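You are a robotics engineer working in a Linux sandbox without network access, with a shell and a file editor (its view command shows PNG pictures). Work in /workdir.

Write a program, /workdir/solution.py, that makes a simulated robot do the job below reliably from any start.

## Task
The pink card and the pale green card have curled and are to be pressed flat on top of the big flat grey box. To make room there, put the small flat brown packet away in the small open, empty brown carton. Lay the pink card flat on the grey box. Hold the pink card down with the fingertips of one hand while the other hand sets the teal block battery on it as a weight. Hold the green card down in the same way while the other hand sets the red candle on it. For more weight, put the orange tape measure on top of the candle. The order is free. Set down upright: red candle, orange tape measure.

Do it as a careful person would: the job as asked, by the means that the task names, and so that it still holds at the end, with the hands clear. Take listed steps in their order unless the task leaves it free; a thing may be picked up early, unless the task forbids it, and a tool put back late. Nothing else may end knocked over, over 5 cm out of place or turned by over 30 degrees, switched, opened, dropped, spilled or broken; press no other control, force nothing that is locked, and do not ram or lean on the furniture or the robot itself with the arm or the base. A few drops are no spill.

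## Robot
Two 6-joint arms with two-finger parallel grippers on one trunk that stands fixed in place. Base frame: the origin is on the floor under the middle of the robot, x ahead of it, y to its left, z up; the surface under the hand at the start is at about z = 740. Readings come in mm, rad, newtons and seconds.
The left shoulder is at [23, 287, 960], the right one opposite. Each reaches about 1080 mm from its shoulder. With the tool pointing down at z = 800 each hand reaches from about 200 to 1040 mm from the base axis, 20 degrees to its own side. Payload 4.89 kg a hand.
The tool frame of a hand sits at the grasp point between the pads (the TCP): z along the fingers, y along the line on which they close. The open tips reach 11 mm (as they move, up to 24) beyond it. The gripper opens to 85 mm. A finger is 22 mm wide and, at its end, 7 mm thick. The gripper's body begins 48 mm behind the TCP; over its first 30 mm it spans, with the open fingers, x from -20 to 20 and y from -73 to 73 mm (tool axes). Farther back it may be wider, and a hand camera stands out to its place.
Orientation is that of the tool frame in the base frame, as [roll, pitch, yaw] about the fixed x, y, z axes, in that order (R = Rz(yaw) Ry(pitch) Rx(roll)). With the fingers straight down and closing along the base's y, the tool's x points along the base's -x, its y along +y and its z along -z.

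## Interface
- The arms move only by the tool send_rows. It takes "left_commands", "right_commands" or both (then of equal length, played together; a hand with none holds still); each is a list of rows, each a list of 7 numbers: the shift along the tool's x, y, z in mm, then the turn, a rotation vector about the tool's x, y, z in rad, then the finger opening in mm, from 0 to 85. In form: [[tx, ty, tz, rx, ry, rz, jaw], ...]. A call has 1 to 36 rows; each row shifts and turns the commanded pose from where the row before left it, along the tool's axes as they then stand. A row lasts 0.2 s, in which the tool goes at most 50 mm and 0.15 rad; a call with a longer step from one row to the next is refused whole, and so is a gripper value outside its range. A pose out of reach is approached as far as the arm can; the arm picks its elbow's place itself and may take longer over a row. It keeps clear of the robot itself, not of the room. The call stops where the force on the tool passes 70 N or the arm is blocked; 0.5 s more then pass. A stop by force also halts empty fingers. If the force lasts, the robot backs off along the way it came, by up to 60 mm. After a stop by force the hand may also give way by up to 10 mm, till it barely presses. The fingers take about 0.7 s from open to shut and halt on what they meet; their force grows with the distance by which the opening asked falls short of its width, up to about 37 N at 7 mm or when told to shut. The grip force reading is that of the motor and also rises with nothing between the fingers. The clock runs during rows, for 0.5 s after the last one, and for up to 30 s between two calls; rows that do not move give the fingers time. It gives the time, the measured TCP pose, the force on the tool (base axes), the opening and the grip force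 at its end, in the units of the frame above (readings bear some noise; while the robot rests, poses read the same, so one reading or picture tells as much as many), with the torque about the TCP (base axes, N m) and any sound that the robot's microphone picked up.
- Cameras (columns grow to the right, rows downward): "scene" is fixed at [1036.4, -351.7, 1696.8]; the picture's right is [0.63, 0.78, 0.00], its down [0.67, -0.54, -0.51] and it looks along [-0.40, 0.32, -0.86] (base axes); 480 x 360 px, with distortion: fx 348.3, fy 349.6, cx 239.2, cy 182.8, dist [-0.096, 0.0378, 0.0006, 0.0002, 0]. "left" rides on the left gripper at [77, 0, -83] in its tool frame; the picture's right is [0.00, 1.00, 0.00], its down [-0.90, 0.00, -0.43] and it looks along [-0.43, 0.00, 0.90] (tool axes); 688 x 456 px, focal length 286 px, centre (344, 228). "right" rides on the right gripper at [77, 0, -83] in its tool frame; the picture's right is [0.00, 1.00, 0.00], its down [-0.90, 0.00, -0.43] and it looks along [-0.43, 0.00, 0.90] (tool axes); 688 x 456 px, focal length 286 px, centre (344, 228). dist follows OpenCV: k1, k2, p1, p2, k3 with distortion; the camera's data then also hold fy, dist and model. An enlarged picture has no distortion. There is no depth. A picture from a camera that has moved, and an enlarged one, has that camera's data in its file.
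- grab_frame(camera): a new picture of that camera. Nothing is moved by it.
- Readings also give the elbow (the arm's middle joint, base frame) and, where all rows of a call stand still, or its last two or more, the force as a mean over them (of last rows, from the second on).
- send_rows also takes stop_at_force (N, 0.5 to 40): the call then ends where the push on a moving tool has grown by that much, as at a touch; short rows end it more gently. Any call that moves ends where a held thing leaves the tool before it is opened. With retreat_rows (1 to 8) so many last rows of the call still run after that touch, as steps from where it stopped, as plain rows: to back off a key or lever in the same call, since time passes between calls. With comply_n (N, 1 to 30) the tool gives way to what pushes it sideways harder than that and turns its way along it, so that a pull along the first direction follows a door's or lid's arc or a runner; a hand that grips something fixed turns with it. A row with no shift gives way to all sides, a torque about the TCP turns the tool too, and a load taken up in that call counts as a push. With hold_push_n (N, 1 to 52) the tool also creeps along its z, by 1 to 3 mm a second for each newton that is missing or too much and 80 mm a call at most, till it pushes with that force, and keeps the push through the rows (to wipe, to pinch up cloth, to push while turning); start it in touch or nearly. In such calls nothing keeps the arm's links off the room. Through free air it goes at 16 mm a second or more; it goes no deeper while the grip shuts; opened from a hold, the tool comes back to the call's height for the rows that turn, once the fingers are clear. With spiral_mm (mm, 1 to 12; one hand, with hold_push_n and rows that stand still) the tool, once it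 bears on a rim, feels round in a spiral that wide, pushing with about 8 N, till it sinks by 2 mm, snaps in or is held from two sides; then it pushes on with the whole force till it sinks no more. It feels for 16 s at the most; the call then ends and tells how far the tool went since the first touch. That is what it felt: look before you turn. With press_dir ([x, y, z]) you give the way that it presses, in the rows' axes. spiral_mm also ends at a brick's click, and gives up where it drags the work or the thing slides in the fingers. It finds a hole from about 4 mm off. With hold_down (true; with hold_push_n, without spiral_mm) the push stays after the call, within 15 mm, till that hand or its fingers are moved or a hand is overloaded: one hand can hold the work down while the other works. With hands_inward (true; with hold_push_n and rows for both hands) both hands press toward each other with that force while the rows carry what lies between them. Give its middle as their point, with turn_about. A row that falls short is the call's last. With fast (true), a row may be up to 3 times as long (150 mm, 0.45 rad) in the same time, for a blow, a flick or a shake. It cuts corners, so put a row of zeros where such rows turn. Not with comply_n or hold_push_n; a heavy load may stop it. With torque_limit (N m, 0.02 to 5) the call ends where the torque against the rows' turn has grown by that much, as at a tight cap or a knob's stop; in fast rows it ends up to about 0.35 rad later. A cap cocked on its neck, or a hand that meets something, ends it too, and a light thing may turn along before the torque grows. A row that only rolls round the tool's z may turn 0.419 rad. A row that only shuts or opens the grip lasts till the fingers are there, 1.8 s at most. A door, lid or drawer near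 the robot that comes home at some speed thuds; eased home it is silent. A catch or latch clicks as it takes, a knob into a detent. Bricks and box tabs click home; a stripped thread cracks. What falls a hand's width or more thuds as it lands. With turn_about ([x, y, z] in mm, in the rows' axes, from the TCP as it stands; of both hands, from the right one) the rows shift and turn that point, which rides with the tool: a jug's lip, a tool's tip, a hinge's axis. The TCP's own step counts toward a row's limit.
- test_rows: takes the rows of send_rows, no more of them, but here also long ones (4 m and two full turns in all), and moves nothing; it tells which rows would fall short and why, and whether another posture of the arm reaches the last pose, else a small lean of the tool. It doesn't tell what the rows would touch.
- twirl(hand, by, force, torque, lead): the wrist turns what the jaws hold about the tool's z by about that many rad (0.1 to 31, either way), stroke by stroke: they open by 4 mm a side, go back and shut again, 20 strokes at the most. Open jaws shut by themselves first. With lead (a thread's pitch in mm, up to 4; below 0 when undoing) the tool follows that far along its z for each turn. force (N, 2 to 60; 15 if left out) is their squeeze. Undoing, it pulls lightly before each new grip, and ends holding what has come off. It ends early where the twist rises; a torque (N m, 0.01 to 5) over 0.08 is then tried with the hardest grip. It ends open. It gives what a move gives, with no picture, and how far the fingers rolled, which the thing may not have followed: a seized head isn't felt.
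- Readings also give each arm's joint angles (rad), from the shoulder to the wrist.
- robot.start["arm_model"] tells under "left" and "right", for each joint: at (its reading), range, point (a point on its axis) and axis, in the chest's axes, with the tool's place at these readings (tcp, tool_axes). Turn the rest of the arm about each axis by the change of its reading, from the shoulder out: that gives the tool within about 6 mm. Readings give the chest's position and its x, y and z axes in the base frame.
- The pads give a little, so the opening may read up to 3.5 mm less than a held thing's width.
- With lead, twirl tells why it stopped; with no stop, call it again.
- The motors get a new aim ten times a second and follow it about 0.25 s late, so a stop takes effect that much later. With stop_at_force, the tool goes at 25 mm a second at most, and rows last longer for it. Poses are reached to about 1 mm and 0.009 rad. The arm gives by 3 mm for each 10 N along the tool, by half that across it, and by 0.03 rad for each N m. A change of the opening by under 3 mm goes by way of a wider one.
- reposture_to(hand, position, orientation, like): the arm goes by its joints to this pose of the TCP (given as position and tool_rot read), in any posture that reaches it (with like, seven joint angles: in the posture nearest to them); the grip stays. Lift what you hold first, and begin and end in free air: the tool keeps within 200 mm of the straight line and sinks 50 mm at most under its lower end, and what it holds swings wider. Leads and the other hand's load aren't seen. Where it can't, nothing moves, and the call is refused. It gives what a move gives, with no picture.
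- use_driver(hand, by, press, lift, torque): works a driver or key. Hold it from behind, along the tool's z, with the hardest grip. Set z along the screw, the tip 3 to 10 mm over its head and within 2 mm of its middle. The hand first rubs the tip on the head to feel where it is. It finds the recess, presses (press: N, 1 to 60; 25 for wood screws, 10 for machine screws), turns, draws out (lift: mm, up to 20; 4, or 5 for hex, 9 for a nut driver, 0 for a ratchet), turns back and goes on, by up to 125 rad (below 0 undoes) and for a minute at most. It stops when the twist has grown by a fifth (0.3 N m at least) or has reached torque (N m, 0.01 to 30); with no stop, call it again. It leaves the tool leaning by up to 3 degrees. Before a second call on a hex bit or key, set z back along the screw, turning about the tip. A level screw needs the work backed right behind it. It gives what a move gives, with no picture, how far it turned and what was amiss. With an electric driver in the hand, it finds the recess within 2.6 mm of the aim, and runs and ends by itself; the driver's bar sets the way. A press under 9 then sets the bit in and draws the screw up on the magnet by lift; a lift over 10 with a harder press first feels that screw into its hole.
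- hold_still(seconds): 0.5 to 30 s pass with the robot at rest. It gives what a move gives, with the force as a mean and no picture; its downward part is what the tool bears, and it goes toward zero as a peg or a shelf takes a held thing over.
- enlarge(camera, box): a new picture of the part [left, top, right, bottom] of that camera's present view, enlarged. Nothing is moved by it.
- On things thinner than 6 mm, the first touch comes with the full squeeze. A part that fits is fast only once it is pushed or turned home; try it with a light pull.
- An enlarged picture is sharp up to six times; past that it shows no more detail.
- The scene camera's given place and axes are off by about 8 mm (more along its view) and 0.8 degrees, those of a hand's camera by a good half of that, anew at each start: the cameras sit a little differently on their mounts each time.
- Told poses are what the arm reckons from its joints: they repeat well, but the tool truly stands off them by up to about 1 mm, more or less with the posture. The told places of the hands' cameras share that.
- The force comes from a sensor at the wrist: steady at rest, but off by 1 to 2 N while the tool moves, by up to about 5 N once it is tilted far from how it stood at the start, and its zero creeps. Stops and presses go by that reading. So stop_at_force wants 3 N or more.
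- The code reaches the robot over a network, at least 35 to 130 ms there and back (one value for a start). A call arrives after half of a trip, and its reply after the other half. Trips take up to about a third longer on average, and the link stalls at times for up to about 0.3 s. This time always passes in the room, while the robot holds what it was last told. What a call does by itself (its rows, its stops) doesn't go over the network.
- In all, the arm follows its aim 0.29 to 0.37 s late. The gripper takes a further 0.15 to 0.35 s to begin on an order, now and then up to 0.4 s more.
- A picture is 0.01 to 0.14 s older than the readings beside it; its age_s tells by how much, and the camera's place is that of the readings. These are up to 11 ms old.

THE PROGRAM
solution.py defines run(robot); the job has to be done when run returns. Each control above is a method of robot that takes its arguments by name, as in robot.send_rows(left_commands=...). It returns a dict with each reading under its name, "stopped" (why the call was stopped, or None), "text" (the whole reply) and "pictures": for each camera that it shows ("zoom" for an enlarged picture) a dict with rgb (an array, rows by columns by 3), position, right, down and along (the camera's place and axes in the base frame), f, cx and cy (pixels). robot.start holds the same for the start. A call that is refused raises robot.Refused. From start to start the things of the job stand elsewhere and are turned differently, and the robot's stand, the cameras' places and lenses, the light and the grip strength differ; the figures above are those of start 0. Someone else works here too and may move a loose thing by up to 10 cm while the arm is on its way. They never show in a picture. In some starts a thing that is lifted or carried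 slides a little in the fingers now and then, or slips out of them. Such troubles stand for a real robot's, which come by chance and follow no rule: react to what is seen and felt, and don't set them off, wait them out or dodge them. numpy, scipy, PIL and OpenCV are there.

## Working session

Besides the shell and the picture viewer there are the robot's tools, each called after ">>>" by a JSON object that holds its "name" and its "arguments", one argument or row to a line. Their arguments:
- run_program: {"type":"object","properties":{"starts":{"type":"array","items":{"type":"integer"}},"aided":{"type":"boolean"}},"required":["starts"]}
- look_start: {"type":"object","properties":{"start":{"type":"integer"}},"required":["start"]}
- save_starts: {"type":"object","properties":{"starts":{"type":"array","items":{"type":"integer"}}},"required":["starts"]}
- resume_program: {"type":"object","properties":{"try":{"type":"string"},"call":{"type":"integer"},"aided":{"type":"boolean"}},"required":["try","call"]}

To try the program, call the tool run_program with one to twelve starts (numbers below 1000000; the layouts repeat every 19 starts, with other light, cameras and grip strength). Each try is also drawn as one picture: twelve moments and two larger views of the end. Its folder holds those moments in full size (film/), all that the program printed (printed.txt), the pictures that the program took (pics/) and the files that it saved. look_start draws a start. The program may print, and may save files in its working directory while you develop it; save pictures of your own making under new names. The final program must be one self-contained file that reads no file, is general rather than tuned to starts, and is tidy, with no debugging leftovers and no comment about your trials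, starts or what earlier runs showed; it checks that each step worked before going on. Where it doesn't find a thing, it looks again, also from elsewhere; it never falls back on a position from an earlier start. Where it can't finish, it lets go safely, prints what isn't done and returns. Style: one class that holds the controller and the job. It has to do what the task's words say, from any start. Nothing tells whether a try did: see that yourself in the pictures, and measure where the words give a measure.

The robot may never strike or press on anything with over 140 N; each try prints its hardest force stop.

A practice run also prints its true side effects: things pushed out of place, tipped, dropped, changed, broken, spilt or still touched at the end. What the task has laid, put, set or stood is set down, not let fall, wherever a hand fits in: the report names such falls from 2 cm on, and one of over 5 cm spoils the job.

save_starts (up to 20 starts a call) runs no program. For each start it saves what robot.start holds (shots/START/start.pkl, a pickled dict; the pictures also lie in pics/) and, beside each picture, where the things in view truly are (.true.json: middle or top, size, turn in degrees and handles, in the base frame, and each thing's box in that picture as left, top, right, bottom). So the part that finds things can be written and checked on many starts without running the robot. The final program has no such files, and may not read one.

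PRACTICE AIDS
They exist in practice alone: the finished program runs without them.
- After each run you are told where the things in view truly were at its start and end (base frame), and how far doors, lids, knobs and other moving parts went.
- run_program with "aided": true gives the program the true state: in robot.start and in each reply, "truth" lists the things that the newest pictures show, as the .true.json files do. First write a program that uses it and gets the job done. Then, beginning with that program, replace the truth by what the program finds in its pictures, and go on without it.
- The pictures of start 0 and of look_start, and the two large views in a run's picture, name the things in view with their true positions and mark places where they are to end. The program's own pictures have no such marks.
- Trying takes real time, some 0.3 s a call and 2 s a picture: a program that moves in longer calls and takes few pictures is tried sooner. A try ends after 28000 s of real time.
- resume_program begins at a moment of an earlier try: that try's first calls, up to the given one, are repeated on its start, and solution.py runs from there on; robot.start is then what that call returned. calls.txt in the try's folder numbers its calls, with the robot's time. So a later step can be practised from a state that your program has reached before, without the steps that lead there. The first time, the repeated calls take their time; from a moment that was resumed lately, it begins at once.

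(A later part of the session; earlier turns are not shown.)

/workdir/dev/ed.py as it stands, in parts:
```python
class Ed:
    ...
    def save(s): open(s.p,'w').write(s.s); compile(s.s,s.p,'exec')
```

View /workdir/runs/024_start164/film.png

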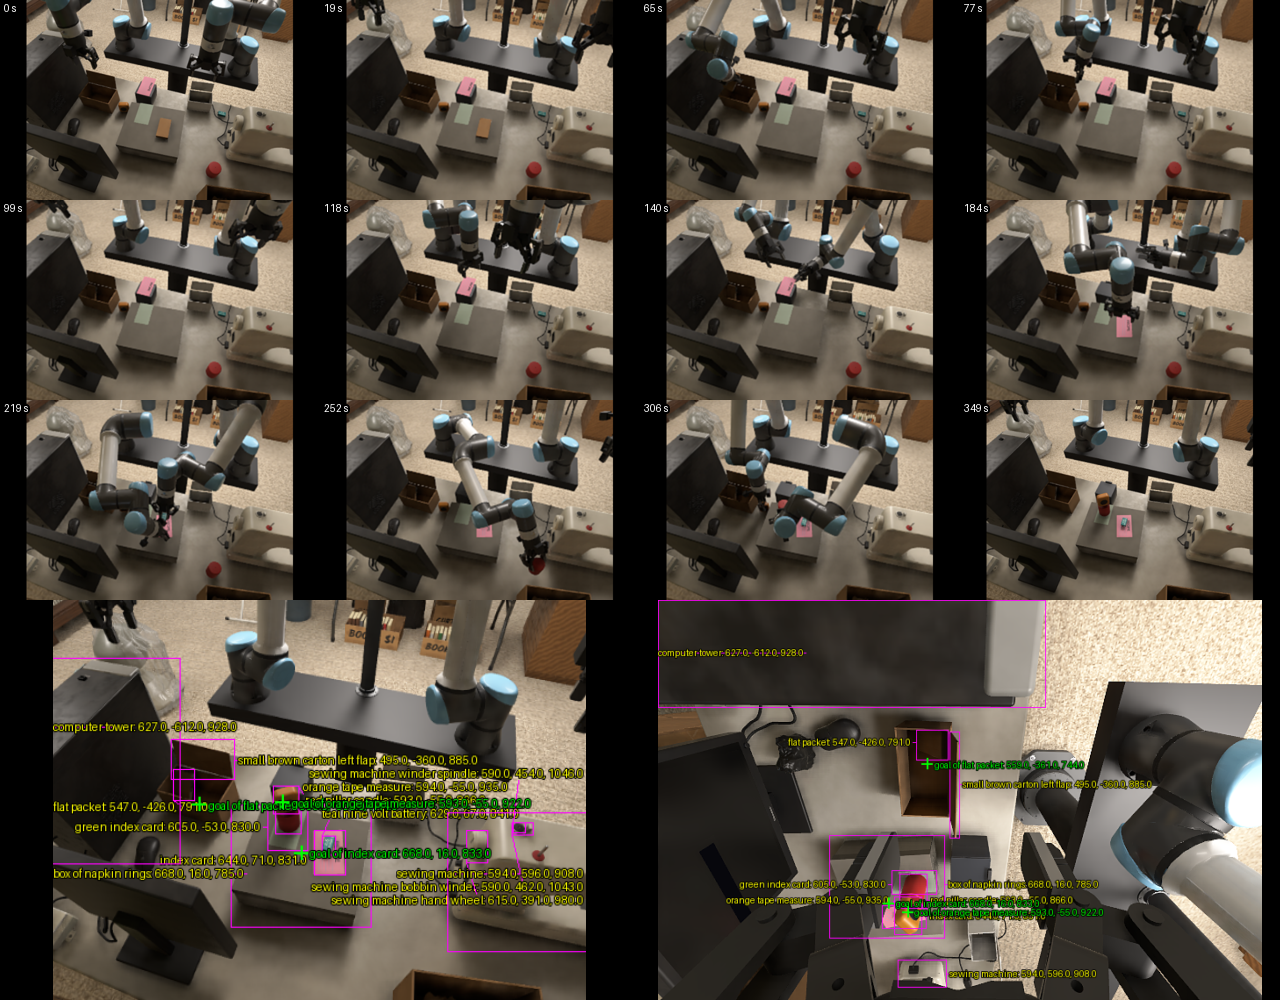

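View /workdir/runs/024_start172/film.png

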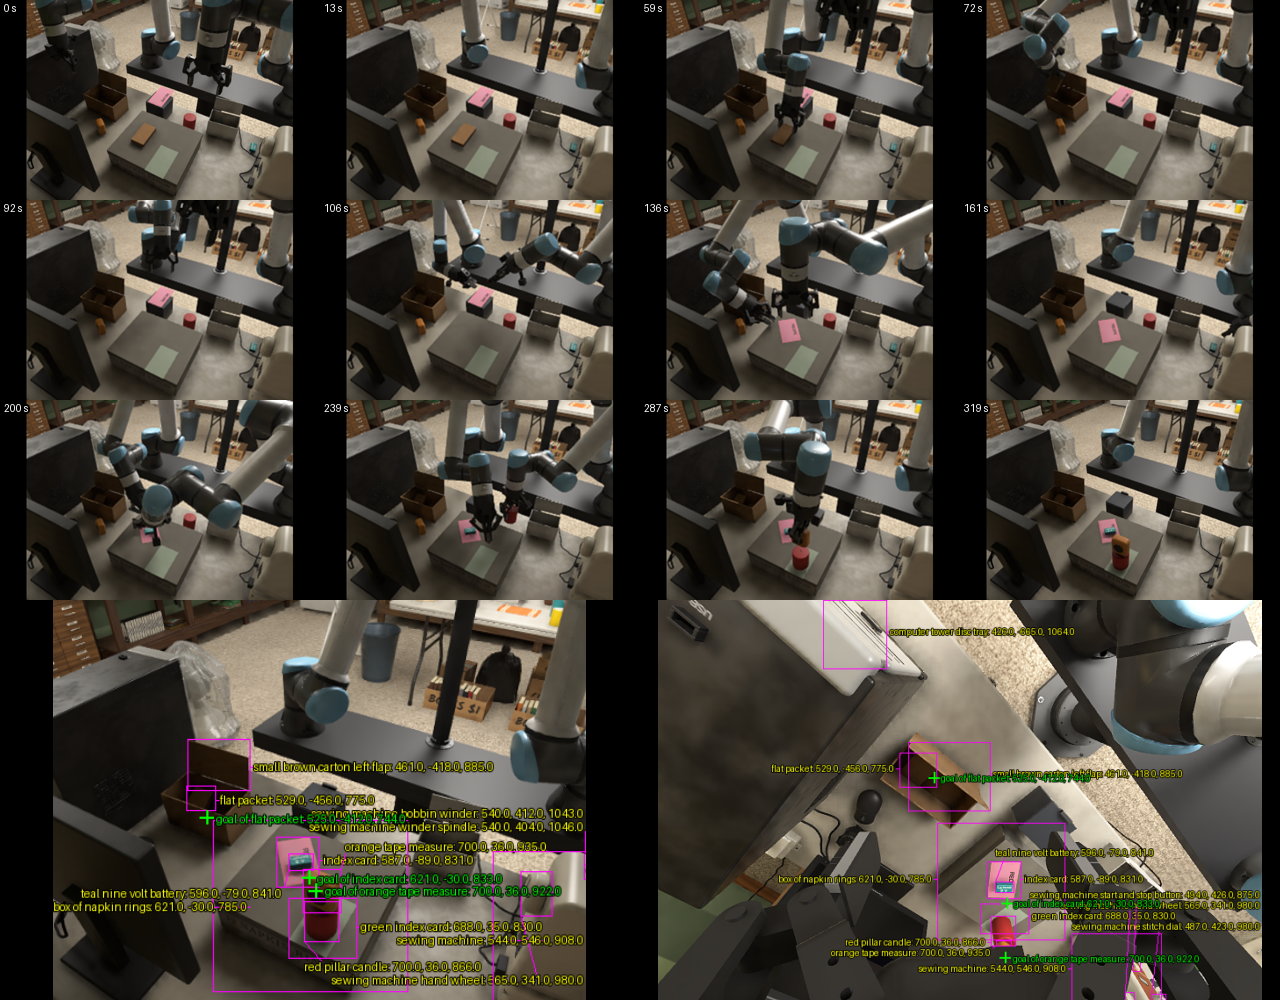

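View /workdir/runs/024_start173/film.png

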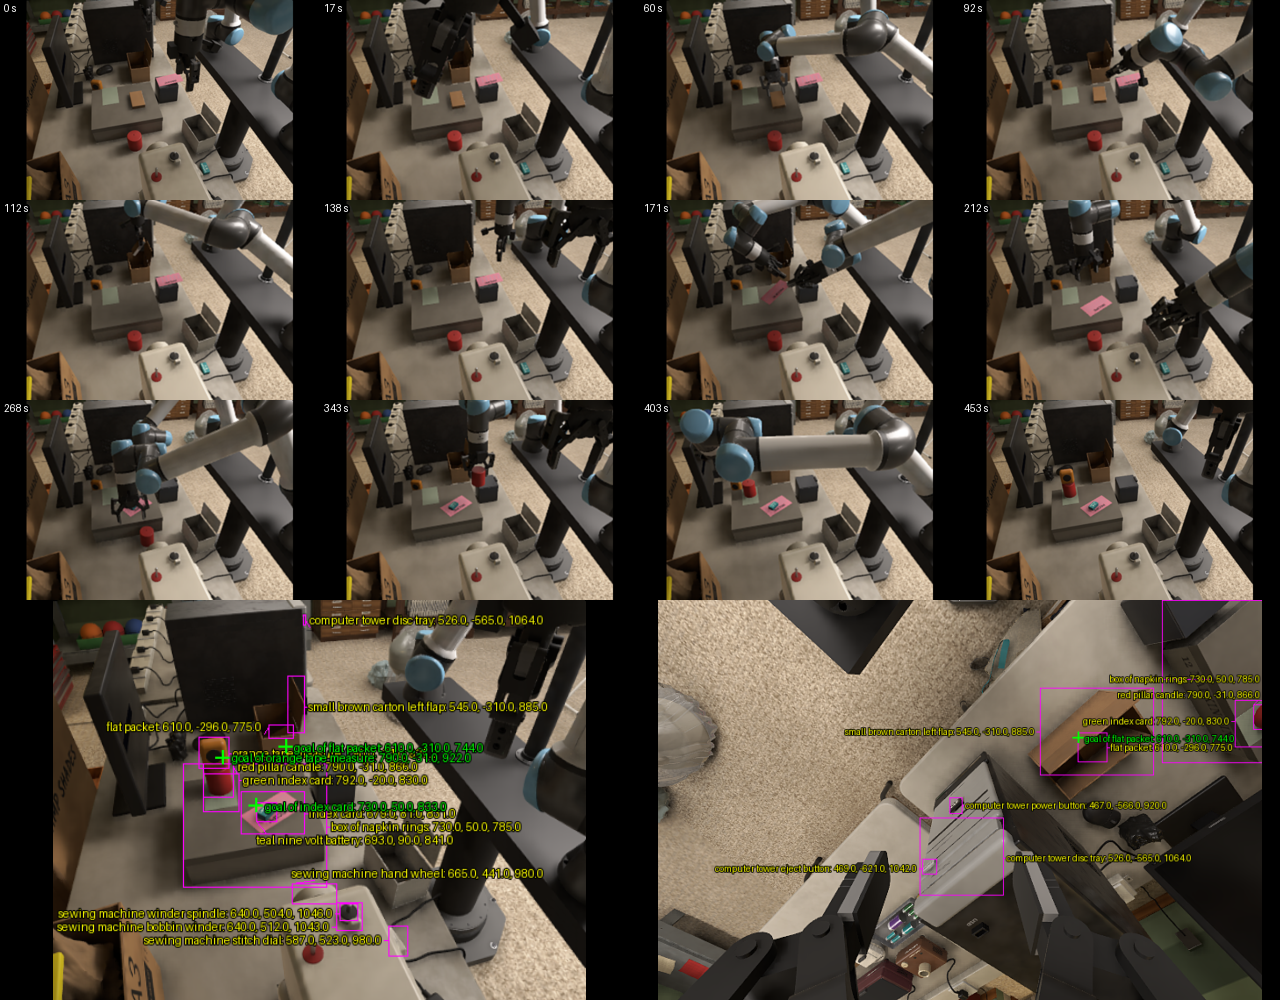

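```bash
cd /workdir/runs && ls 024_start164 024_start164/pics | head -80; sed -n 1,75p 024_start164/calls.txt | cut -c1-220
```

```text
024_start164:
calls.txt
film
film.png
pics
printed.txt
solution.py

024_start164/pics:
000_left.json
000_left.png
000_right.json
000_right.png
000_scene.json
000_scene.png
002_left.json
002_left.png
003_right.json
003_right.png
005_left.json
005_left.png
006_right.json
006_right.png
009_left.json
009_left.png
010_right.json
010_right.png
012_left.json
012_left.png
013_right.json
013_right.png
015_left.json
015_left.png
016_right.json
016_right.png
019_left.json
019_left.png
020_right.json
020_right.png
022_left.json
022_left.png
023_right.json
023_right.png
025_left.json
025_left.png
026_right.json
026_right.png
029_left.json
029_left.png
030_right.json
030_right.png
032_left.json
032_left.png
033_right.json
033_right.png
035_left.json
035_left.png
036_right.json
036_right.png
039_left.json
039_left.png
040_right.json
040_right.png
048_right.json
048_right.png
054_right.json
054_right.png
057_right.json
057_right.png
059_left.json
059_left.png
062_right.json
062_right.png
067_left.json
067_left.png
068_right.json
068_right.png
070_left.json
070_left.png
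071_right.json
1 1.8 s send_rows
2 1.9 s grab_frame
3 2.0 s grab_frame
4 4.3 s send_rows
5 4.4 s grab_frame
6 4.5 s grab_frame
7 6.1 s send_rows
8 6.2 s grab_frame
9 6.3 s grab_frame
10 8.3 s send_rows
11 8.4 s grab_frame
12 8.5 s grab_frame
13 10.5 s send_rows
14 10.6 s grab_frame
15 10.7 s grab_frame
16 12.4 s send_rows
17 12.5 s grab_frame
18 12.6 s grab_frame
19 14.4 s send_rows
20 14.5 s grab_frame
21 14.6 s grab_frame
22 16.5 s send_rows
23 16.6 s grab_frame
24 16.7 s grab_frame
25 18.7 s send_rows
26 18.8 s grab_frame
27 18.9 s grab_frame
28 20.9 s send_rows
29 20.9 s grab_frame
30 21.0 s grab_frame
31 22.8 s send_rows
32 22.9 s grab_frame
33 23.0 s grab_frame
34 50.9 s send_rows
35 51.0 s grab_frame
36 51.1 s grab_frame
37 52.2 s send_rows
38 54.9 s send_rows
39 56.7 s send_rows
40 58.5 s send_rows
41 64.9 s send_rows
42 65.0 s grab_frame
43 66.1 s send_rows
44 68.7 s send_rows
45 70.1 s send_rows
46 73.0 s send_rows
47 73.1 s grab_frame
48 76.6 s send_rows
49 76.7 s grab_frame
50 80.8 s send_rows
51 80.9 s grab_frame
52 86.5 s send_rows
53 86.6 s grab_frame
54 90.7 s send_rows
55 93.9 s send_rows
56 95.1 s send_rows
57 95.2 s grab_frame
58 95.3 s grab_frame
59 97.1 s send_rows
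60 97.2 s grab_frame
61 97.3 s grab_frame
62 99.2 s send_rows
63 99.3 s grab_frame
64 99.4 s grab_frame
65 101.4 s send_rows
66 101.5 s grab_frame
67 101.6 s grab_frame
68 103.4 s send_rows
69 103.5 s grab_frame
70 103.6 s grab_frame
71 105.3 s send_rows
72 105.4 s grab_frame
73 105.5 s grab_frame
74 107.4 s send_rows
75 107.5 s grab_frame
```

```bash
cd /workdir/runs && sed -n 1,50p 024_start172/calls.txt | cut -c1-220; ls 024_start172/pics | head -60
```

```text
1 1.9 s send_rows
2 2.0 s grab_frame
3 2.1 s grab_frame
4 4.4 s send_rows
5 4.5 s grab_frame
6 4.6 s grab_frame
7 6.4 s send_rows
8 6.5 s grab_frame
9 6.6 s grab_frame
10 8.6 s send_rows
11 8.7 s grab_frame
12 8.8 s grab_frame
13 10.8 s send_rows
14 10.9 s grab_frame
15 11.0 s grab_frame
16 12.7 s send_rows
17 12.9 s grab_frame
18 13.0 s grab_frame
19 14.7 s send_rows
20 14.9 s grab_frame
21 15.0 s grab_frame
22 16.8 s send_rows
23 16.9 s grab_frame
24 17.1 s grab_frame
25 19.0 s send_rows
26 19.2 s grab_frame
27 19.3 s grab_frame
28 21.2 s send_rows
29 21.3 s grab_frame
30 21.4 s grab_frame
31 23.3 s send_rows
32 23.5 s grab_frame
33 23.6 s grab_frame
34 53.3 s send_rows
35 53.4 s grab_frame
36 53.6 s grab_frame
37 54.6 s send_rows
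38 57.3 s send_rows
39 58.8 s send_rows
40 60.6 s send_rows
41 65.9 s send_rows
42 66.0 s grab_frame
43 67.4 s hold_still
44 67.5 s grab_frame
45 68.9 s hold_still
46 69.0 s grab_frame
47 70.4 s hold_still
48 70.5 s grab_frame
49 72.1 s send_rows
50 72.2 s grab_frame
000_left.json
000_left.png
000_right.json
000_right.png
000_scene.json
000_scene.png
002_left.json
002_left.png
003_right.json
003_right.png
005_left.json
005_left.png
006_right.json
006_right.png
009_left.json
009_left.png
010_right.json
010_right.png
012_left.json
012_left.png
013_right.json
013_right.png
015_left.json
015_left.png
016_right.json
016_right.png
019_left.json
019_left.png
020_right.json
020_right.png
022_left.json
022_left.png
023_right.json
023_right.png
025_left.json
025_left.png
026_right.json
026_right.png
029_left.json
029_left.png
030_right.json
030_right.png
032_left.json
032_left.png
033_right.json
033_right.png
035_left.json
035_left.png
036_right.json
036_right.png
039_left.json
039_left.png
040_right.json
040_right.png
048_right.json
048_right.png
050_right.json
050_right.png
052_right.json
052_right.png
```

```bash
cd /workdir && grep -n "    def \|^def \|^class " solution.py
```

```text
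69:def shift(x=0.0, y=0.0, z=0.0):
77:def turn(axis, angle):
86:def screw(six):
93:def pointing(yaw, tilt):
98:def place(pose, points):
103:def combinations(*values):
108:def box_distance(points, pose, size):
114:def ball_distance(balls, others):
121:def screened(eye, points, solids):
131:def bulky(balls):
138:def fingertip(gap):
143:def way_in(name):
149:def corners(name):
162:def lattice(name):
167:def stance(name, pose):
174:class CardPresser:
177:    def __init__(self, robot):
201:    def tool(self, hand):
206:    def joints(self, hand):
209:    def gap(self, hand):
213:    def links(hand, q):
224:    def solve(hand, pose, flip=1):
241:    def finger_balls(gap):
253:    def balls(self, hand, q=None, gap=None):
263:    def loads(self):
267:    def load_balls(self, hand, q=None):
274:    def body(self, hand):
280:    def solids(self, things):
287:    def without(self, name):
290:    def room(self, balls, things=None):
306:    def self_room(self, hand, q):
315:    def risk(self, hand, q, gap, things=None, others=None, touch=False, spare=0.0, loaded=False):
334:    def wariness(self, hand, q):
338:    def rate(self, hand, poses, gap, penalty=0.0, after=None, haste=0.04, **how):
366:    def rows(self, hand, poses):
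371:    def send(self, paths, **options):
388:    def snag(self, hand, reason):
393:    def gripping(self, hand):
396:    def check_load(self, hand, path):
411:    def line(self, hand, goal, step=25.0, **options):
420:    def reach(self, hand, goal, step=25.0):
426:    def set_jaw(self, hand, opening):
430:    def sample(self, hand, route, step):
442:    def price(self, hand, start, end, joining=True):
464:    def detours(self, hand, q):
473:    def shorten(self, hand, way):
481:    def route(self, hand, goal, search=True):
486:        def grow(tree, cost, way, q):
492:        def join(outs, backs, tries):
518:    def travel(self, hand, goal, then=(), alone=False):
536:    def apart(self, hand, postures):
540:    def make_way(self, hand, needed=None):
570:    def follow(self, hand, way):
579:    def snap(self, hand):
583:    def as_view(self, hand, picture):
602:    def project(view, points):
608:    def ground(view, pixel, height):
613:    def balance(self, hand, views):
620:    def shades(self, view, rgb):
626:    def coloured(self, view, colour):
634:    def probe(image, pixels):
638:    def blobs(self, view, name):
652:    def rim(self, view, points, solids):
668:    def trace(self, view, name, pose, reach, solids):
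694:    def fit(self, name, views, pose, spread, axes=np.eye(3), slack=25.0):
722:    def on_box(self, point):
725:    def rests(self, name):
740:    def freedom(name, pose):
746:    def guesses(self, name, views, near):
769:    def possible(self, name, pose):
776:    def locate(self, name, views, near=None, least=0.3):
793:    def wick(self, view, pose):
800:    def lettering(self, view, pose):
811:    def right_way_up(self, name, pose, views, before):
813:        def evidence(pose):
822:    def track(self, name, views, trust=0.08):
831:    def overhead(self, view, image, xs, ys, height):
838:    def rectangle(self, views, size, height, middle, reach, yaws):
864:    def find_carton(self, views):
876:    def find_edge(self, views):
883:    def find_cords(self, views):
895:    def calibrate(self, views):
910:        def mounts(x):
913:        def misfit(x, pairs):
929:    def depth_points(view, neighbours):
931:        def small(image):
934:        def mean(image):
964:    def point_cloud(self, views):
977:    def carton_walls(self, points):
992:    def build_map(self, points):
1026:    def move_both(self, goals):
1034:    def look_round(self):
1053:    def get_bearings(self):
1064:    def survey(self):
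1070:    def understand(self, views):
1093:    def glance(self):
1096:    def watch(self, point, hand=None, busy=None, unlike=(), distance=230.0):
1124:    def find(self, name, enough=0.45):
1143:    def confirm(self, *names):
1150:    def settle(self, look):
1152:        def layout():
1164:    def silhouette(self, view, solids):
1173:    def carton_pixels(self, view, pose, margin=0):
1178:    def track_carton(self, view):
1180:        def cover(pose):
1196:    def track_box(self, hand, busy):
1211:    def check_grasp(self, hand, views):
1224:    def raised_end(self):
1228:    def lies_flat(self, name):
1232:    def pinches(self):
1243:    def on_cord(self, name, tips, widths):
1249:    def grips(self, name):
1274:    def opening(self, width):
1278:    def pick_ways(self, name):
1289:    def choose_pick(self, name, plan_put):
1310:    def put_ways(targets, grasp, lift, way_out):
1315:    def carton_ways(self, grasp):
1331:    def card_margin(self, pose, things):
1339:    def card_ways(self, grasp):
1362:    def stack_ways(self, name, grasp, base, along=0.0):
1367:    def parking(self, name):
1394:    def press_ways(self, card, end):
1402:    def drag_ways(self, name, track):
1417:    def tracks(self, name):
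1443:    def choose_drag(self, name, good):
1457:    def plan_put(self, name, ways, hand, grasp, width, after=None, others=None):
1464:    def plan_weighting(self, name, hand, grasp, width, after=None):
1496:    def approach(self, choose, ways, look, alone=False):
1518:    def take(self, name, plan_put, look=None):
1544:    def pick(self, name, plan_put, look=None):
1546:        def choose():
1568:    def drag(self, name, good):
1572:        def choose():
1586:    def touch_down(self, hand, goal, early=12.0, late=8.0):
1592:    def release(self, hand, opening):
1598:    def set_down(self, hand, poses):
1610:    def carry(self, hand, ways, look, others=None):
1614:        def choose():
1621:    def hold_down(self, hand, touch, track=((0, 0),)):
1629:    def put_back(self, hand):
1631:        def look(*_):
1645:    def stow_packet(self):
1647:        def look(hand, _):
1660:    def lay_card(self):
1667:        def look_at_card(hand, q):
1676:        def look_at_box(hand, q):
1701:    def weight_card(self, name):
1705:        def choose():
1710:        def look(*_):
1733:    def top_candle(self):
1737:        def ways(grasp):
1740:        def look(hand, q):
1753:    def in_carton(self, margin=-5.0):
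1758:    def stands(self, name):
1767:    def in_place(self, name):
1778:    def due(self, name):
1783:    def inspect(self):
1790:    def attempt(self, step):
1799:    def let_go(self, keep=None):
1805:    def work_on(self, name, step, tries):
1815:    def do_job(self):
1842:def run(robot):
```

```bash
cd /workdir && sed -n 366,428p solution.py; sed -n 1093,1222p solution.py
```

```text
    def rows(self, hand, poses):
        steps = inv(np.concatenate([self.tool(hand)[None], poses[:-1]])) @ poses
        return np.c_[steps[:, :3, 3], Rotation.from_matrix(steps[:, :3, :3]).as_rotvec(),
                     np.full(len(steps), self.jaw[hand])]

    def send(self, paths, **options):
        """Moves the hands through the poses given for each; returns why it was stopped, or None."""
        for first in range(0, len(next(iter(paths.values()))), 35):
            part = {hand: poses[max(first - 1, 0):first + 35] for hand, poses in paths.items()}
            lengths = {hand: norm(poses[-1, :3, 3] - self.tool(hand)[:3, 3]) for hand, poses in part.items()}
            reply = self.robot.send_rows(**{hand + "_commands": self.rows(hand, poses).tolist()
                                            for hand, poses in part.items()}, **options)
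            self.reading.update(reply)
            for hand in SIDE:
                self.check_load(hand, part.get(hand, self.tool(hand)[None]))
            if reply["stopped"]:
                return reply["stopped"]
            for hand, poses in part.items():
                if norm(poses[-1, :3, 3] - self.tool(hand)[:3, 3]) > 6 + 0.02 * lengths[hand]:
                    self.snag(hand, "it fell short")
        return None

    def snag(self, hand, reason):
        """Notes the posture in which an arm did not get on, and gives the step up."""
        self.snags[hand].append(self.joints(hand))
        raise RuntimeError(f"the {hand} arm did not arrive: {reason}")

    def gripping(self, hand):
        return self.gap(hand) > self.jaw[hand] + 1.2

    def check_load(self, hand, path):
        """Notices a thing that has left the fingers, and takes it to lie under where they were a second before.

        A packet lost over the carton counts as being in it unless it turns up elsewhere.
        """
        if self.held[hand] and not self.gripping(hand):
            (name, grasp), reached = self.held[hand], norm(path - self.tool(hand), axis=(1, 2)).argmin()
            spot = (path[max(reached - 6, 0)] @ inv(grasp))[:3, 3]
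            level = BOX_TOP if self.on_box(spot) else TABLE
            self.at[name], self.held[hand] = shift(*spot[:2], level + THINGS[name]["size"][2] / 2), None
            if name == "packet" and self.in_carton(margin=60.0):
                self.done.add(name)
            self.set_jaw(hand, self.jaw[hand] + 15)
            raise RuntimeError(f"the {name} slipped out of the fingers")

    def line(self, hand, goal, step=25.0, **options):
        """Moves the tool straight to a pose; returns why it was stopped, or None."""
        start = self.tool(hand)
        way = goal[:3, 3] - start[:3, 3]
        spin = Rotation.from_matrix(start[:3, :3].T @ goal[:3, :3]).as_rotvec()
        count = int(max(norm(way) / step, norm(spin) / 0.08)) + 1
        poses = [shift(*way * k) @ start @ screw(np.r_[0, 0, 0, spin * k]) for k in np.arange(1, count + 1) / count]
        return self.send({hand: np.array(poses)}, **options)

    def reach(self, hand, goal, step=25.0):
        """A straight move that has to arrive."""
        stopped = self.line(hand, goal, step)
        if stopped:
            self.snag(hand, stopped)

    def set_jaw(self, hand, opening):
        self.jaw[hand] = float(np.clip(opening, 0, 85))
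        return self.send({hand: self.tool(hand)[None]})
    def glance(self):
        return [self.snap(hand) for hand in SIDE]

    def watch(self, point, hand=None, busy=None, unlike=(), distance=230.0):
        """Aims a free hand's camera at a point, from another side than the views in unlike; returns the hand.

        With busy, the postures that the other arm is about to take, that arm is left alone.
        """
        yaw, tilt, far = combinations(deg(np.arange(0, 360, 30)), deg([-45, -25, 0, 25, 45]), [1.0, 1.5])
        poses = shift(*point) @ pointing(yaw, tilt) @ shift(-50, 0, -CAMERA[2] - far * distance)
        rays = place(poses, [CAMERA])[:, 0] - point
        sight = np.full((len(rays), 5, 4), 15.0)
        sight[..., :3] = point + np.linspace(0.3, 0.9, 5)[:, None] * rays[:, None]
        rays /= norm(rays, axis=1)[:, None]
        penalty = far - rays[:, 2] + 2.0 * (np.min(self.room(sight), (0, 2)) < 0)
        for view in unlike:
            earlier = view["pose"][:3, 3] - point
            penalty += 2 * np.exp(-norm(rays - earlier / norm(earlier), axis=1) / 0.4)
        others = None
        if busy is not None:
            others = np.vstack([*bulky(self.balls(OTHER[hand], np.asarray(busy))), self.body(OTHER[hand])])
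            penalty += 2.0 * (ball_distance(sight, others).min(1) < 0)
        options = [(*option, eye) for eye in ([hand] if hand else SIDE) if not self.held[eye]
                   for option in self.rate(eye, poses[None], 85.0, penalty, others=others, spare=20.0)[:3]]
        for _, _, q, eye in sorted(options, key=COST):
            if busy is None or self.route(eye, q[0], search=False) is not None:
                self.jaw[eye] = 85.0
                self.travel(eye, q[0], alone=busy is not None)
                return eye
        return None

    def find(self, name, enough=0.45):
        """Looks from several sides where a thing was last seen, then from farther off, then everywhere.

        Returns the views that it was found in.
        """
        views, merit = [], 0.0
        for distance in (230.0, 210.0, 310.0, 400.0) if name in self.at else ():
            if merit < enough:
                hand = self.watch(self.at[name][:3, 3], unlike=views, distance=distance)
                views += [self.snap(hand)] if hand else self.glance()
                merit = self.track(name, views, trust=0.01)
        if not merit and not any(self.held.values()):
            self.at.pop(name, None)
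            views = self.look_round()
            merit = self.locate(name, views)
        if not merit:
            raise RuntimeError(f"the {name} cannot be found")
        return views

    def confirm(self, *names):
        """Corrects the poses of things from where the cameras stand, or else looks for them."""
        views = self.glance()
        for name in names:
            if name not in self.at or not self.track(name, views):
                self.find(name, enough=0.25)

    def settle(self, look):
        """Looks, and again for as long as something is seen to move; returns how far things have moved or tipped."""
        def layout():
            return np.array([(*pose[:2, 3], 20 * pose[2, 2]) for pose in (self.box, self.carton, *self.at.values())])

        first = latest = layout()
        for _ in range(8):
            look()
            earlier, latest = latest, layout()
            if norm(latest - earlier, axis=1).max() < 5:
                break
            self.reading.update(self.robot.hold_still(seconds=0.6))
        return norm(latest - first, axis=1).max()

    def silhouette(self, view, solids):
        """The pixels that some boxes cover."""
        mask, cube = np.zeros_like(view["free"]), np.array(list(product((-0.5, 0.5), repeat=3)))
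        for pose, size in solids:
            pixels, depths = self.project(view, place(pose, cube * size))
            if depths.min() > 10:
                cv2.fillConvexPoly(mask, cv2.convexHull(pixels.astype(np.int32)), 1)
        return mask > 0

    def carton_pixels(self, view, pose, margin=0):
        """The pixels that the carton covers in a pose."""
        parts = [(shift(z=-CARTON[2] / 2), CARTON), *self.walls]
        return self.silhouette(view, [(pose @ part, np.add(size, 2 * margin)) for part, size in parts])

    def track_carton(self, view):
        """Slides the carton's shape over the brown in a view and fits its rim, to see whether it has been moved."""
        def cover(pose):
            return brown[self.carton_pixels(view, pose)].sum()

        brown = self.coloured(view, CARDBOARD) - 0.5 * view["free"]
        for name, pose in self.loads().items():
            brown[self.silhouette(view, [(pose, THINGS[name]["size"])])] = 0
        pose = max(self.carton @ shift(*combinations(*[np.arange(-100, 101, 20)] * 2)), key=cover)
        for step in (12, 12, 12, 8, 8, 4, 4, 2, 2):
            x, y, yaw = combinations(*[(0, -step, step)] * 3)
            pose = max(pose @ shift(x, y) @ turn(2, yaw / 120), key=cover)
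        yaws = np.arctan2(pose[1, 0], pose[0, 0]) + deg(np.arange(-6, 7))
        rim, score = self.rectangle([view], CARTON - WALL, CARTON_RIM, pose[:3, 3], 12, yaws)
        pose = rim if score > 0.55 else pose
        if norm(pose[:3, 3] - self.carton[:3, 3]) > 15:
            self.carton = pose

    def track_box(self, hand, busy):
        """Looks at the box with a free hand. If the green card on it has moved, the box may have gone along."""
        middle, known, views = self.box[:3, 3], self.at["green card"][:3, 3], []
        for distance in (280.0, 330.0, 380.0):
            self.watch(middle, hand, busy=busy, unlike=views, distance=distance)
            views.append(self.snap(hand))
            if self.track("green card", views) and norm(self.at["green card"][:3, 3] - known) < 10:
                return views
        yaw, carried = np.arctan2(self.box[1, 0], self.box[0, 0]), middle + self.at["green card"][:3, 3] - known
        stayed = self.rectangle(views, BOX, BOX_TOP, middle, 6, yaw + deg(np.arange(-2, 3)))[1]
        pose, went = self.rectangle(views, BOX, BOX_TOP, carried, 30, yaw + deg(np.arange(-18, 19, 1.5)))
        if went > stayed + 0.05:
            self.box = pose
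        return views

    def check_grasp(self, hand, views):
        """Corrects where the held thing sits between the fingers, if it has plainly slid or swung."""
        (name, grasp), tool, best = self.held[hand], self.tool(hand), -0.1
        firm, slid, swung = (1, 2, 1, 0, 0, 0), (10, 2, 25, 0, 0, 0), (10, 2, 25, 0, 0.3, 0)
        for spread, sunk, margin in ((firm, 0, 0.1), (slid, 0, 0.07), (swung, 0, 0.12), (slid, 0.4, 0.15)):
            start = shift(z=-sunk * THINGS[name]["size"][2]) @ tool @ inv(grasp)
            merit, pose = self.fit(name, views, start, spread, tool[:3, :3], 15.0)
            if merit > best + margin:
                best, self.held[hand] = merit, (name, inv(pose) @ tool)
            best = max(best, 0)

    # ---------------------------------------------------------------- choosing grips and landings
```

```bash
cd /workdir && sed -n 1310,1330p solution.py; sed -n 1496,1843p solution.py
```

```text
    def put_ways(targets, grasp, lift, way_out):
        """For each target pose of a thing, the tool's poses over it, on the way down, at it and drawn back."""
        down = targets @ grasp
        return np.array([shift(z=lift) @ down, shift(z=lift / 2) @ down, down, down @ shift(z=-way_out)])

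    def carton_ways(self, grasp):
        """The packet is too long to lie across the carton and the hand too wide for the other way: it leans.

        Its foot goes close to the wall that it points at, so that its head comes to rest under the rim.
        """
        yaw, slope, lean, along = combinations(deg([-90, 90]), deg([48, 53, 58]), deg(np.arange(-24, 25, 6)),
                                               [-30, -18, 0, 18, 30])
        free_end_down = turn(1, slope) @ turn(2, np.pi * (grasp[0, 3] > 0))
        foot = CARTON[1] / 2 - WALL - 4 - place(free_end_down, corners("packet"))[..., 0].max(1)
        targets = shift(along) @ turn(1, lean) @ turn(2, yaw) @ shift(foot) @ free_end_down
        lowest = place(targets, corners("packet"))[..., 2].min(1)
        targets = self.carton @ shift(z=WALL - CARTON[2] - lowest) @ targets
        ways = self.put_ways(targets, grasp, 125.0, 90.0)
        ways[0] = self.carton @ shift(0, -16 * np.sign(yaw)) @ inv(self.carton) @ ways[0]
        return ways, 2 * np.abs(slope - deg(53)) + 2.5 * np.abs(lean) + np.abs(along) / 200

    def approach(self, choose, ways, look, alone=False):
        """Goes to where the best way begins and looks, till what is seen no longer shifts that way much.

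        Less room is accepted only where no roomy way exists. Returns the hand, the option and its corrected poses.
        """
        for _ in range(4):
            for self.daring in DARING:
                choice = choose()
                if choice:
                    break
            else:
                raise RuntimeError("there is no clear way to do the next step")
            hand, option, q = choice
            self.travel(hand, q[0], then=q, alone=alone)
            moved = self.settle(partial(look, hand, q))
            poses = ways()[:, option]
            off = inv(self.tool(hand)) @ poses[0]
            if moved < 10 and norm(off[:3, 3]) < 16 and np.trace(off[:3, :3]) > 2.95:
                self.reach(hand, poses[0], 10.0)
                return hand, option, poses
        raise RuntimeError("things do not stay where they were seen")

    def take(self, name, plan_put, look=None):
        """Picks a thing up, unless it is in a hand already; returns that hand.

        A thing that no single roomy grip can bring to its place is set aside first and gripped anew.
        One that no grip fits is first drawn clear.
        """
        for hand, load in self.held.items():
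            if load and load[0] == name:
                return hand
        if name not in self.at:
            self.find(name)
        for _ in range(3 if name != "pink card" or self.lies_flat(name) else 0):
            self.daring = DARING[1]
            if self.choose_pick(name, plan_put):
                break
            self.daring, aside = DARING[-1], partial(self.plan_put, name, self.parking(name))
            grippable = name != "pink card" and self.choose_pick(name, aside)
            if grippable:
                self.put_back(self.pick(name, aside))
            else:
                self.drag(name, partial(self.choose_pick, name, lambda *_: (0,)))
            self.find(name)
            if grippable and self.at[name][2, 2] > 0.5:
                break
        return self.pick(name, plan_put, look)

    def pick(self, name, plan_put, look=None):
        """Grips a thing in a way that suits where it is to go, and lifts it; returns the hand."""
        def choose():
            choice = self.choose_pick(name, plan_put)
            if choice:
                self.jaw[choice[0]] = self.opening(self.grips(name)[1][choice[1]])
            return choice

        hand, option, (before, grip, lifted) = self.approach(
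            choose, lambda: self.pick_ways(name), look or (lambda *_: self.confirm(name)))
        grasp, width, _ = (part[option] for part in self.grips(name))
        stopped = self.line(hand, grip, 5.0, stop_at_force=7) or self.set_jaw(hand, width - 15)
        if stopped or not self.gripping(hand) or not -6 < self.gap(hand) - width < 12:
            self.snags[hand].append(self.joints(hand))
            self.set_jaw(hand, self.opening(width))
            self.line(hand, before)
            raise RuntimeError(f"the {name} was not gripped ({stopped or 'the fingers closed on something else'})")
        step = 4.0 if self.lies_flat(name) else 12.0
        self.done.discard(name)
        self.origin[name] = self.at.pop(name)
        self.held[hand] = (name, grasp @ inv(grip) @ self.tool(hand))
        self.reach(hand, lifted, step)
        return hand

    def drag(self, name, good):
        """Draws a thing with the shut fingertips to the nearest place that passes a test."""
        plan = []

        def choose():
            plan[:] = self.choose_drag(name, good)
            if plan:
                self.jaw[plan[1]] = 0.0
            return plan[1:]

        hand, _, (_, touch, *_) = self.approach(choose, lambda: self.drag_ways(name, plan[0])[0],
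                                                lambda *_: self.confirm(name))
        try:
            self.hold_down(hand, touch, plan[0])
        finally:
            self.at[name] = shift(*self.tool(hand)[:2, 3] - touch[:2, 3]) @ self.at[name]
            self.line(hand, shift(z=50.0) @ self.tool(hand))

    def touch_down(self, hand, goal, early=12.0, late=8.0):
        """Lowers the tool till it feels a surface about where the goal is; returns how high above it, or None."""
        stopped = self.line(hand, shift(z=early) @ goal, 5.0, stop_at_force=6)
        stopped = stopped or self.line(hand, shift(z=-late) @ goal, 1.5, stop_at_force=4)
        return self.tool(hand)[2, 3] - goal[2, 3] if stopped else None

    def release(self, hand, opening):
        name, grasp = self.held[hand]
        self.at[name], self.held[hand] = self.tool(hand) @ inv(grasp), None
        self.done.add(name)
        self.set_jaw(hand, opening)

    def set_down(self, hand, poses):
        """Lowers the held thing till it stands, lets go and draws back."""
        over, _, down, back = poses
        name = self.held[hand][0]
        height = self.touch_down(hand, down, late=22.0)
        if height is None or height > 22:
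            self.line(hand, over)
            raise RuntimeError(f"the {name} met {'nothing' if height is None else 'something'} on its way down")
        self.release(hand, self.opening(self.gap(hand)))
        self.at[name] = down @ inv(self.tool(hand)) @ self.at[name]
        self.reach(hand, shift(z=max(height, 0)) @ back, 12.0)

    def carry(self, hand, ways, look, others=None):
        """Brings the held thing over the best place for it; returns the poses that lead on from there."""
        name = self.held[hand][0]

        def choose():
            width = self.gap(hand) if self.jaw[hand] else 0.0
            cost, option, q = self.plan_put(name, ways, hand, self.held[hand][1], width, others=others)
            return (hand, option, q) if cost < np.inf else None

        return self.approach(choose, lambda: ways(self.held[hand][1])[0], look, alone=others is not None)[2]

    def hold_down(self, hand, touch, track=((0, 0),)):
        """Presses the fingertips on what lies under them, draws them along a level track, and keeps that push."""
        height = self.touch_down(hand, touch, early=8.0)
        if height is None or abs(height) > 7:
            raise RuntimeError("the fingertips did not come down where they should")
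        self.send({hand: shift(*np.r_[np.zeros((5, 2)), track].T) @ self.tool(hand)}, hold_push_n=7, hold_down=True,
                  press_dir=(-self.tool(hand)[2, :3]).tolist())

    def put_back(self, hand):
        """Sets the held thing aside or, failing that, on whatever lies under it."""
        def look(*_):
            self.check_grasp(hand, self.glance())

        name = self.held[hand][0]
        self.attempt(lambda: self.set_down(hand, self.carry(hand, self.parking(name), look)))
        if self.held[hand]:
            start = self.tool(hand)
            self.line(hand, shift(z=TABLE - start[2, 3]) @ start, 5.0, stop_at_force=5)
            self.release(hand, 85.0)
            self.line(hand, shift(z=100.0) @ self.tool(hand))
        self.done.discard(name)

    # ---------------------------------------------------------------- the job

    def stow_packet(self):
        """Leans the packet in the carton, and sees that the carton stands round it."""
        def look(hand, _):
            self.track_carton(self.snap(hand))

        if not self.in_carton():
            hand = self.take("packet", partial(self.plan_put, "packet", self.carton_ways))
            self.set_down(hand, self.carry(hand, self.carton_ways, look))
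            look(hand, None)
        if not self.in_carton():
            self.done.discard("packet")
            raise RuntimeError("the packet is not in the carton")
        self.done.add("packet")
        del self.at["packet"]

    def lay_card(self):
        """Pinches the pink card by a free corner and lets it down on the box, far edge first.

        If it lies on the box already, it is only slid to where it has room.
        """
        name, views = "pink card", []

        def look_at_card(hand, q):
            known = self.at[name]
            self.watch(known[:3, 3], OTHER[hand], busy=q, unlike=views)
            views.append(self.snap(OTHER[hand]))
            if self.track(name, views[-1:]) and norm(self.at[name][:3, 3] - known[:3, 3]) > 18:
                views[:] = self.find(name)
            else:
                self.track(name, views)

        def look_at_box(hand, q):
            self.check_grasp(hand, self.track_box(OTHER[hand], q))

        if "green card" not in self.at:
            self.find("green card")
        if name in self.at or not any(self.held.values()):
            found = self.find(name)
            if not self.lies_flat(name):
                views += found
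            elif self.on_box(self.at[name][:3, 3]):
                self.done.add(name)
                if not self.in_place(name):
                    self.drag(name, lambda: self.card_margin(self.at[name], self.without(name)) > 8)
                    self.find(name)
                return
        hand = self.take(name, partial(self.plan_put, name, self.card_ways), look_at_card)
        _, tilted, lowered, clear, away = self.carry(hand, self.card_ways, look_at_box)
        self.line(hand, tilted, 4.0, stop_at_force=4)
        self.release(hand, 20.0)
        for pose in (lowered, clear):
            self.line(hand, pose, 4.0, stop_at_force=6)
        self.at[name] = shift(*self.at[name][:2, 3], BOX_TOP + 1) @ turn(2, np.arctan2(*self.at[name][1::-1, 0]))
        self.reach(hand, away)
        self.find(name, enough=0.25)

    def weight_card(self, name):
        """One hand holds a card down at one end while the other sets a weight on it."""
        card, plan = BASES[name], []

        def choose():
            plan[:] = self.plan_weighting(name, hand, self.held[hand][1], self.gap(hand))
            self.jaw[holder] = 0.0
            return (holder, *plan[2:4]) if plan[0] < np.inf else None

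        def look(*_):
            self.check_grasp(hand, self.glance())

        if card not in self.at:
            self.find(card)
        hand = self.take(name, partial(self.plan_weighting, name))
        holder = OTHER[hand]
        _, _, (over, near) = self.approach(choose, lambda: self.press_ways(card, plan[1])[0],
                                           lambda *_: self.confirm(card))
        if not self.due(name):
            raise RuntimeError(f"the {card} no longer lies where it should")
        pressed = self.at[card]
        try:
            self.hold_down(holder, shift(z=-6.0) @ near)
            self.set_down(hand, self.carry(hand, lambda grasp: self.stack_ways(name, grasp, card, -12.0 * plan[1]),
                                           look, self.body(holder)))
        finally:
            self.line(holder, shift(z=15.0) @ near, 8.0)
        self.confirm(name, card)
        if norm(self.at[card][:2, 3] - pressed[:2, 3]) > 15:
            self.done.discard(name)
            raise RuntimeError(f"the {card} was not under the fingertips")

    def top_candle(self):
        """Stands the tape measure on the candle, while the other hand's camera looks on."""
        name = "tape measure"

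        def ways(grasp):
            return self.stack_ways(name, grasp, "candle")

        def look(hand, q):
            self.watch(self.at["candle"][:3, 3] + (0, 0, 50), OTHER[hand], busy=q)
            views = self.glance()
            self.check_grasp(hand, views)
            if not self.track("candle", views):
                self.find("candle", enough=0.1)
            if not self.in_place("candle"):
                raise RuntimeError("the candle no longer stands on the green card")

        hand = self.take(name, partial(self.plan_put, name, ways))
        self.set_down(hand, self.carry(hand, ways, look))
        self.confirm(name)

    def in_carton(self, margin=-5.0):
        """Whether the packet's last known place is within the carton."""
        inside = self.carton @ shift(z=-CARTON[2] / 2)
        return "packet" in self.at and box_distance(self.at["packet"][:3, 3], inside, CARTON) < margin

    def stands(self, name):
        """Whether a weight was last seen standing upright on the thing that it belongs on."""
        base = BASES[name]
        if name not in self.at or base not in self.at:
            return False
        pose, under = inv(self.at[base]) @ self.at[name], np.array(THINGS[base]["size"]) / 2
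        return (pose[2, 2] > 0.95 and abs(place(pose, corners(name))[:, 2].min() - under[2]) < 7
                and (np.abs(pose[:2, 3]) < under[:2] - 14).all())

    def in_place(self, name):
        """Whether a thing was brought to its place in the way asked and was last seen there."""
        if name in BASES:
            return name in self.done and self.stands(name) and self.in_place(BASES[name])
        if name == "packet":
            return name in self.done and name not in self.at
        if name not in self.at or np.abs(place(self.at[name], corners(name))[:, 2] - BOX_TOP).max() > 5:
            return False
        cards = {card: pose for card, pose in self.without(name).items() if card == "green card"}
        return name == "green card" or name in self.done and self.card_margin(self.at[name], cards) > -8

    def due(self, name):
        """Whether a thing has yet to be brought to its place, that place is ready, and nothing stands on the thing."""
        ready = name not in ("battery", "tape measure") or self.in_place(BASES[name])
        return ready and not self.in_place(name) and not any(BASES[top] == name and self.stands(top) for top in BASES)

    def inspect(self):
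        """Draws the hands back and looks at everything on the box."""
        for hand in SIDE:
            self.make_way(hand)
        self.watch(self.box[:3, 3], distance=300.0)
        self.confirm(*[name for name in self.at if self.in_place(name)])

    def attempt(self, step):
        """Runs a step; tells whether it came to its end."""
        try:
            step()
        except (RuntimeError, LookupError, ValueError, self.robot.Refused) as trouble:
            print(trouble)
            return False
        return True

    def let_go(self, keep=None):
        """Puts back whatever the hands hold, but for one thing."""
        for hand, load in self.held.items():
            if load and load[0] != keep:
                self.put_back(hand)

    def work_on(self, name, step, tries):
        """One try at a step. Each failure makes the next try start from farther back."""
        self.let_go(keep=name if tries < 2 else None)
        if tries % TRIES_IN_TURN == TRIES_IN_TURN - 1:
            self.survey()
        if tries and name in self.at:
            self.find(name, enough=0.8)
        if self.due(name):
            step()

    def do_job(self):
        """Works through the steps that are due, a stubborn one last, till a look at the result finds none left."""
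        steps = {"packet": self.stow_packet,
                 "pink card": self.lay_card,
                 "battery": partial(self.weight_card, "battery"),
                 "candle": partial(self.weight_card, "candle"),
                 "tape measure": self.top_candle}
        tries, inspected = dict.fromkeys(steps, 0), False
        surveyed = any(self.attempt(self.survey) for _ in range(3))
        while surveyed:
            due = [name for name in steps if self.due(name) and tries[name] < TRIES]
            due.sort(key=lambda name: tries[name] >= TRIES_IN_TURN)
            if due:
                self.attempt(partial(self.work_on, due[0], steps[due[0]], tries[due[0]]))
                tries[due[0]] += 1
            elif inspected:
                break
            else:
                self.attempt(self.let_go)
                self.attempt(self.inspect)
            inspected = not due
        for hand in SIDE if surveyed else ():
            self.attempt(partial(self.make_way, hand))
        missing = [name for name in steps if not self.in_place(name)]
        print("Not in place: " + ", ".join(missing) if missing else "The job is done.")


def run(robot):
    CardPresser(robot).do_job()
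```

```bash
cd /workdir && python - <<'E'
from PIL import Image, ImageDraw
import glob,os
def sheet(run,names,out):
    fs=[f for f in sorted(glob.glob(f'runs/{run}/pics/*.png')) if names[0]<=int(os.path.basename(f)[:3])<=names[1]]
    print([os.path.basename(f) for f in fs])
    W,H=516,342
    n=len(fs); im=Image.new('RGB',(W*3,H*((n+2)//3)))
    for i,f in enumerate(fs):
        a=Image.open(f).convert('RGB').resize((W,H)); ImageDraw.Draw(a).text((5,5),os.path.basename(f),fill=(255,255,0)); im.paste(a,((i%3)*W,(i//3)*H))
    im.save(out)
sheet('024_start164',(46,63),'/tmp/s164.png')
sheet('024_start172',(46,66),'/tmp/s172.png')
E
sed -n 50,66p runs/024_start172/calls.txt
```

```text
['048_right.png', '054_right.png', '057_right.png', '059_left.png', '062_right.png']
['048_right.png', '050_right.png', '052_right.png', '054_right.png', '057_right.png', '065_right.png']
50 72.2 s grab_frame
51 73.3 s send_rows
52 78.6 s send_rows
53 81.7 s send_rows
54 83.0 s send_rows
55 85.4 s send_rows
56 85.5 s grab_frame
57 88.3 s send_rows
58 88.4 s grab_frame
59 91.6 s send_rows
60 91.7 s grab_frame
61 100.0 s send_rows
62 101.5 s send_rows
63 104.8 s send_rows
64 105.0 s grab_frame
65 106.5 s send_rows
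66 108.8 s send_rows
```

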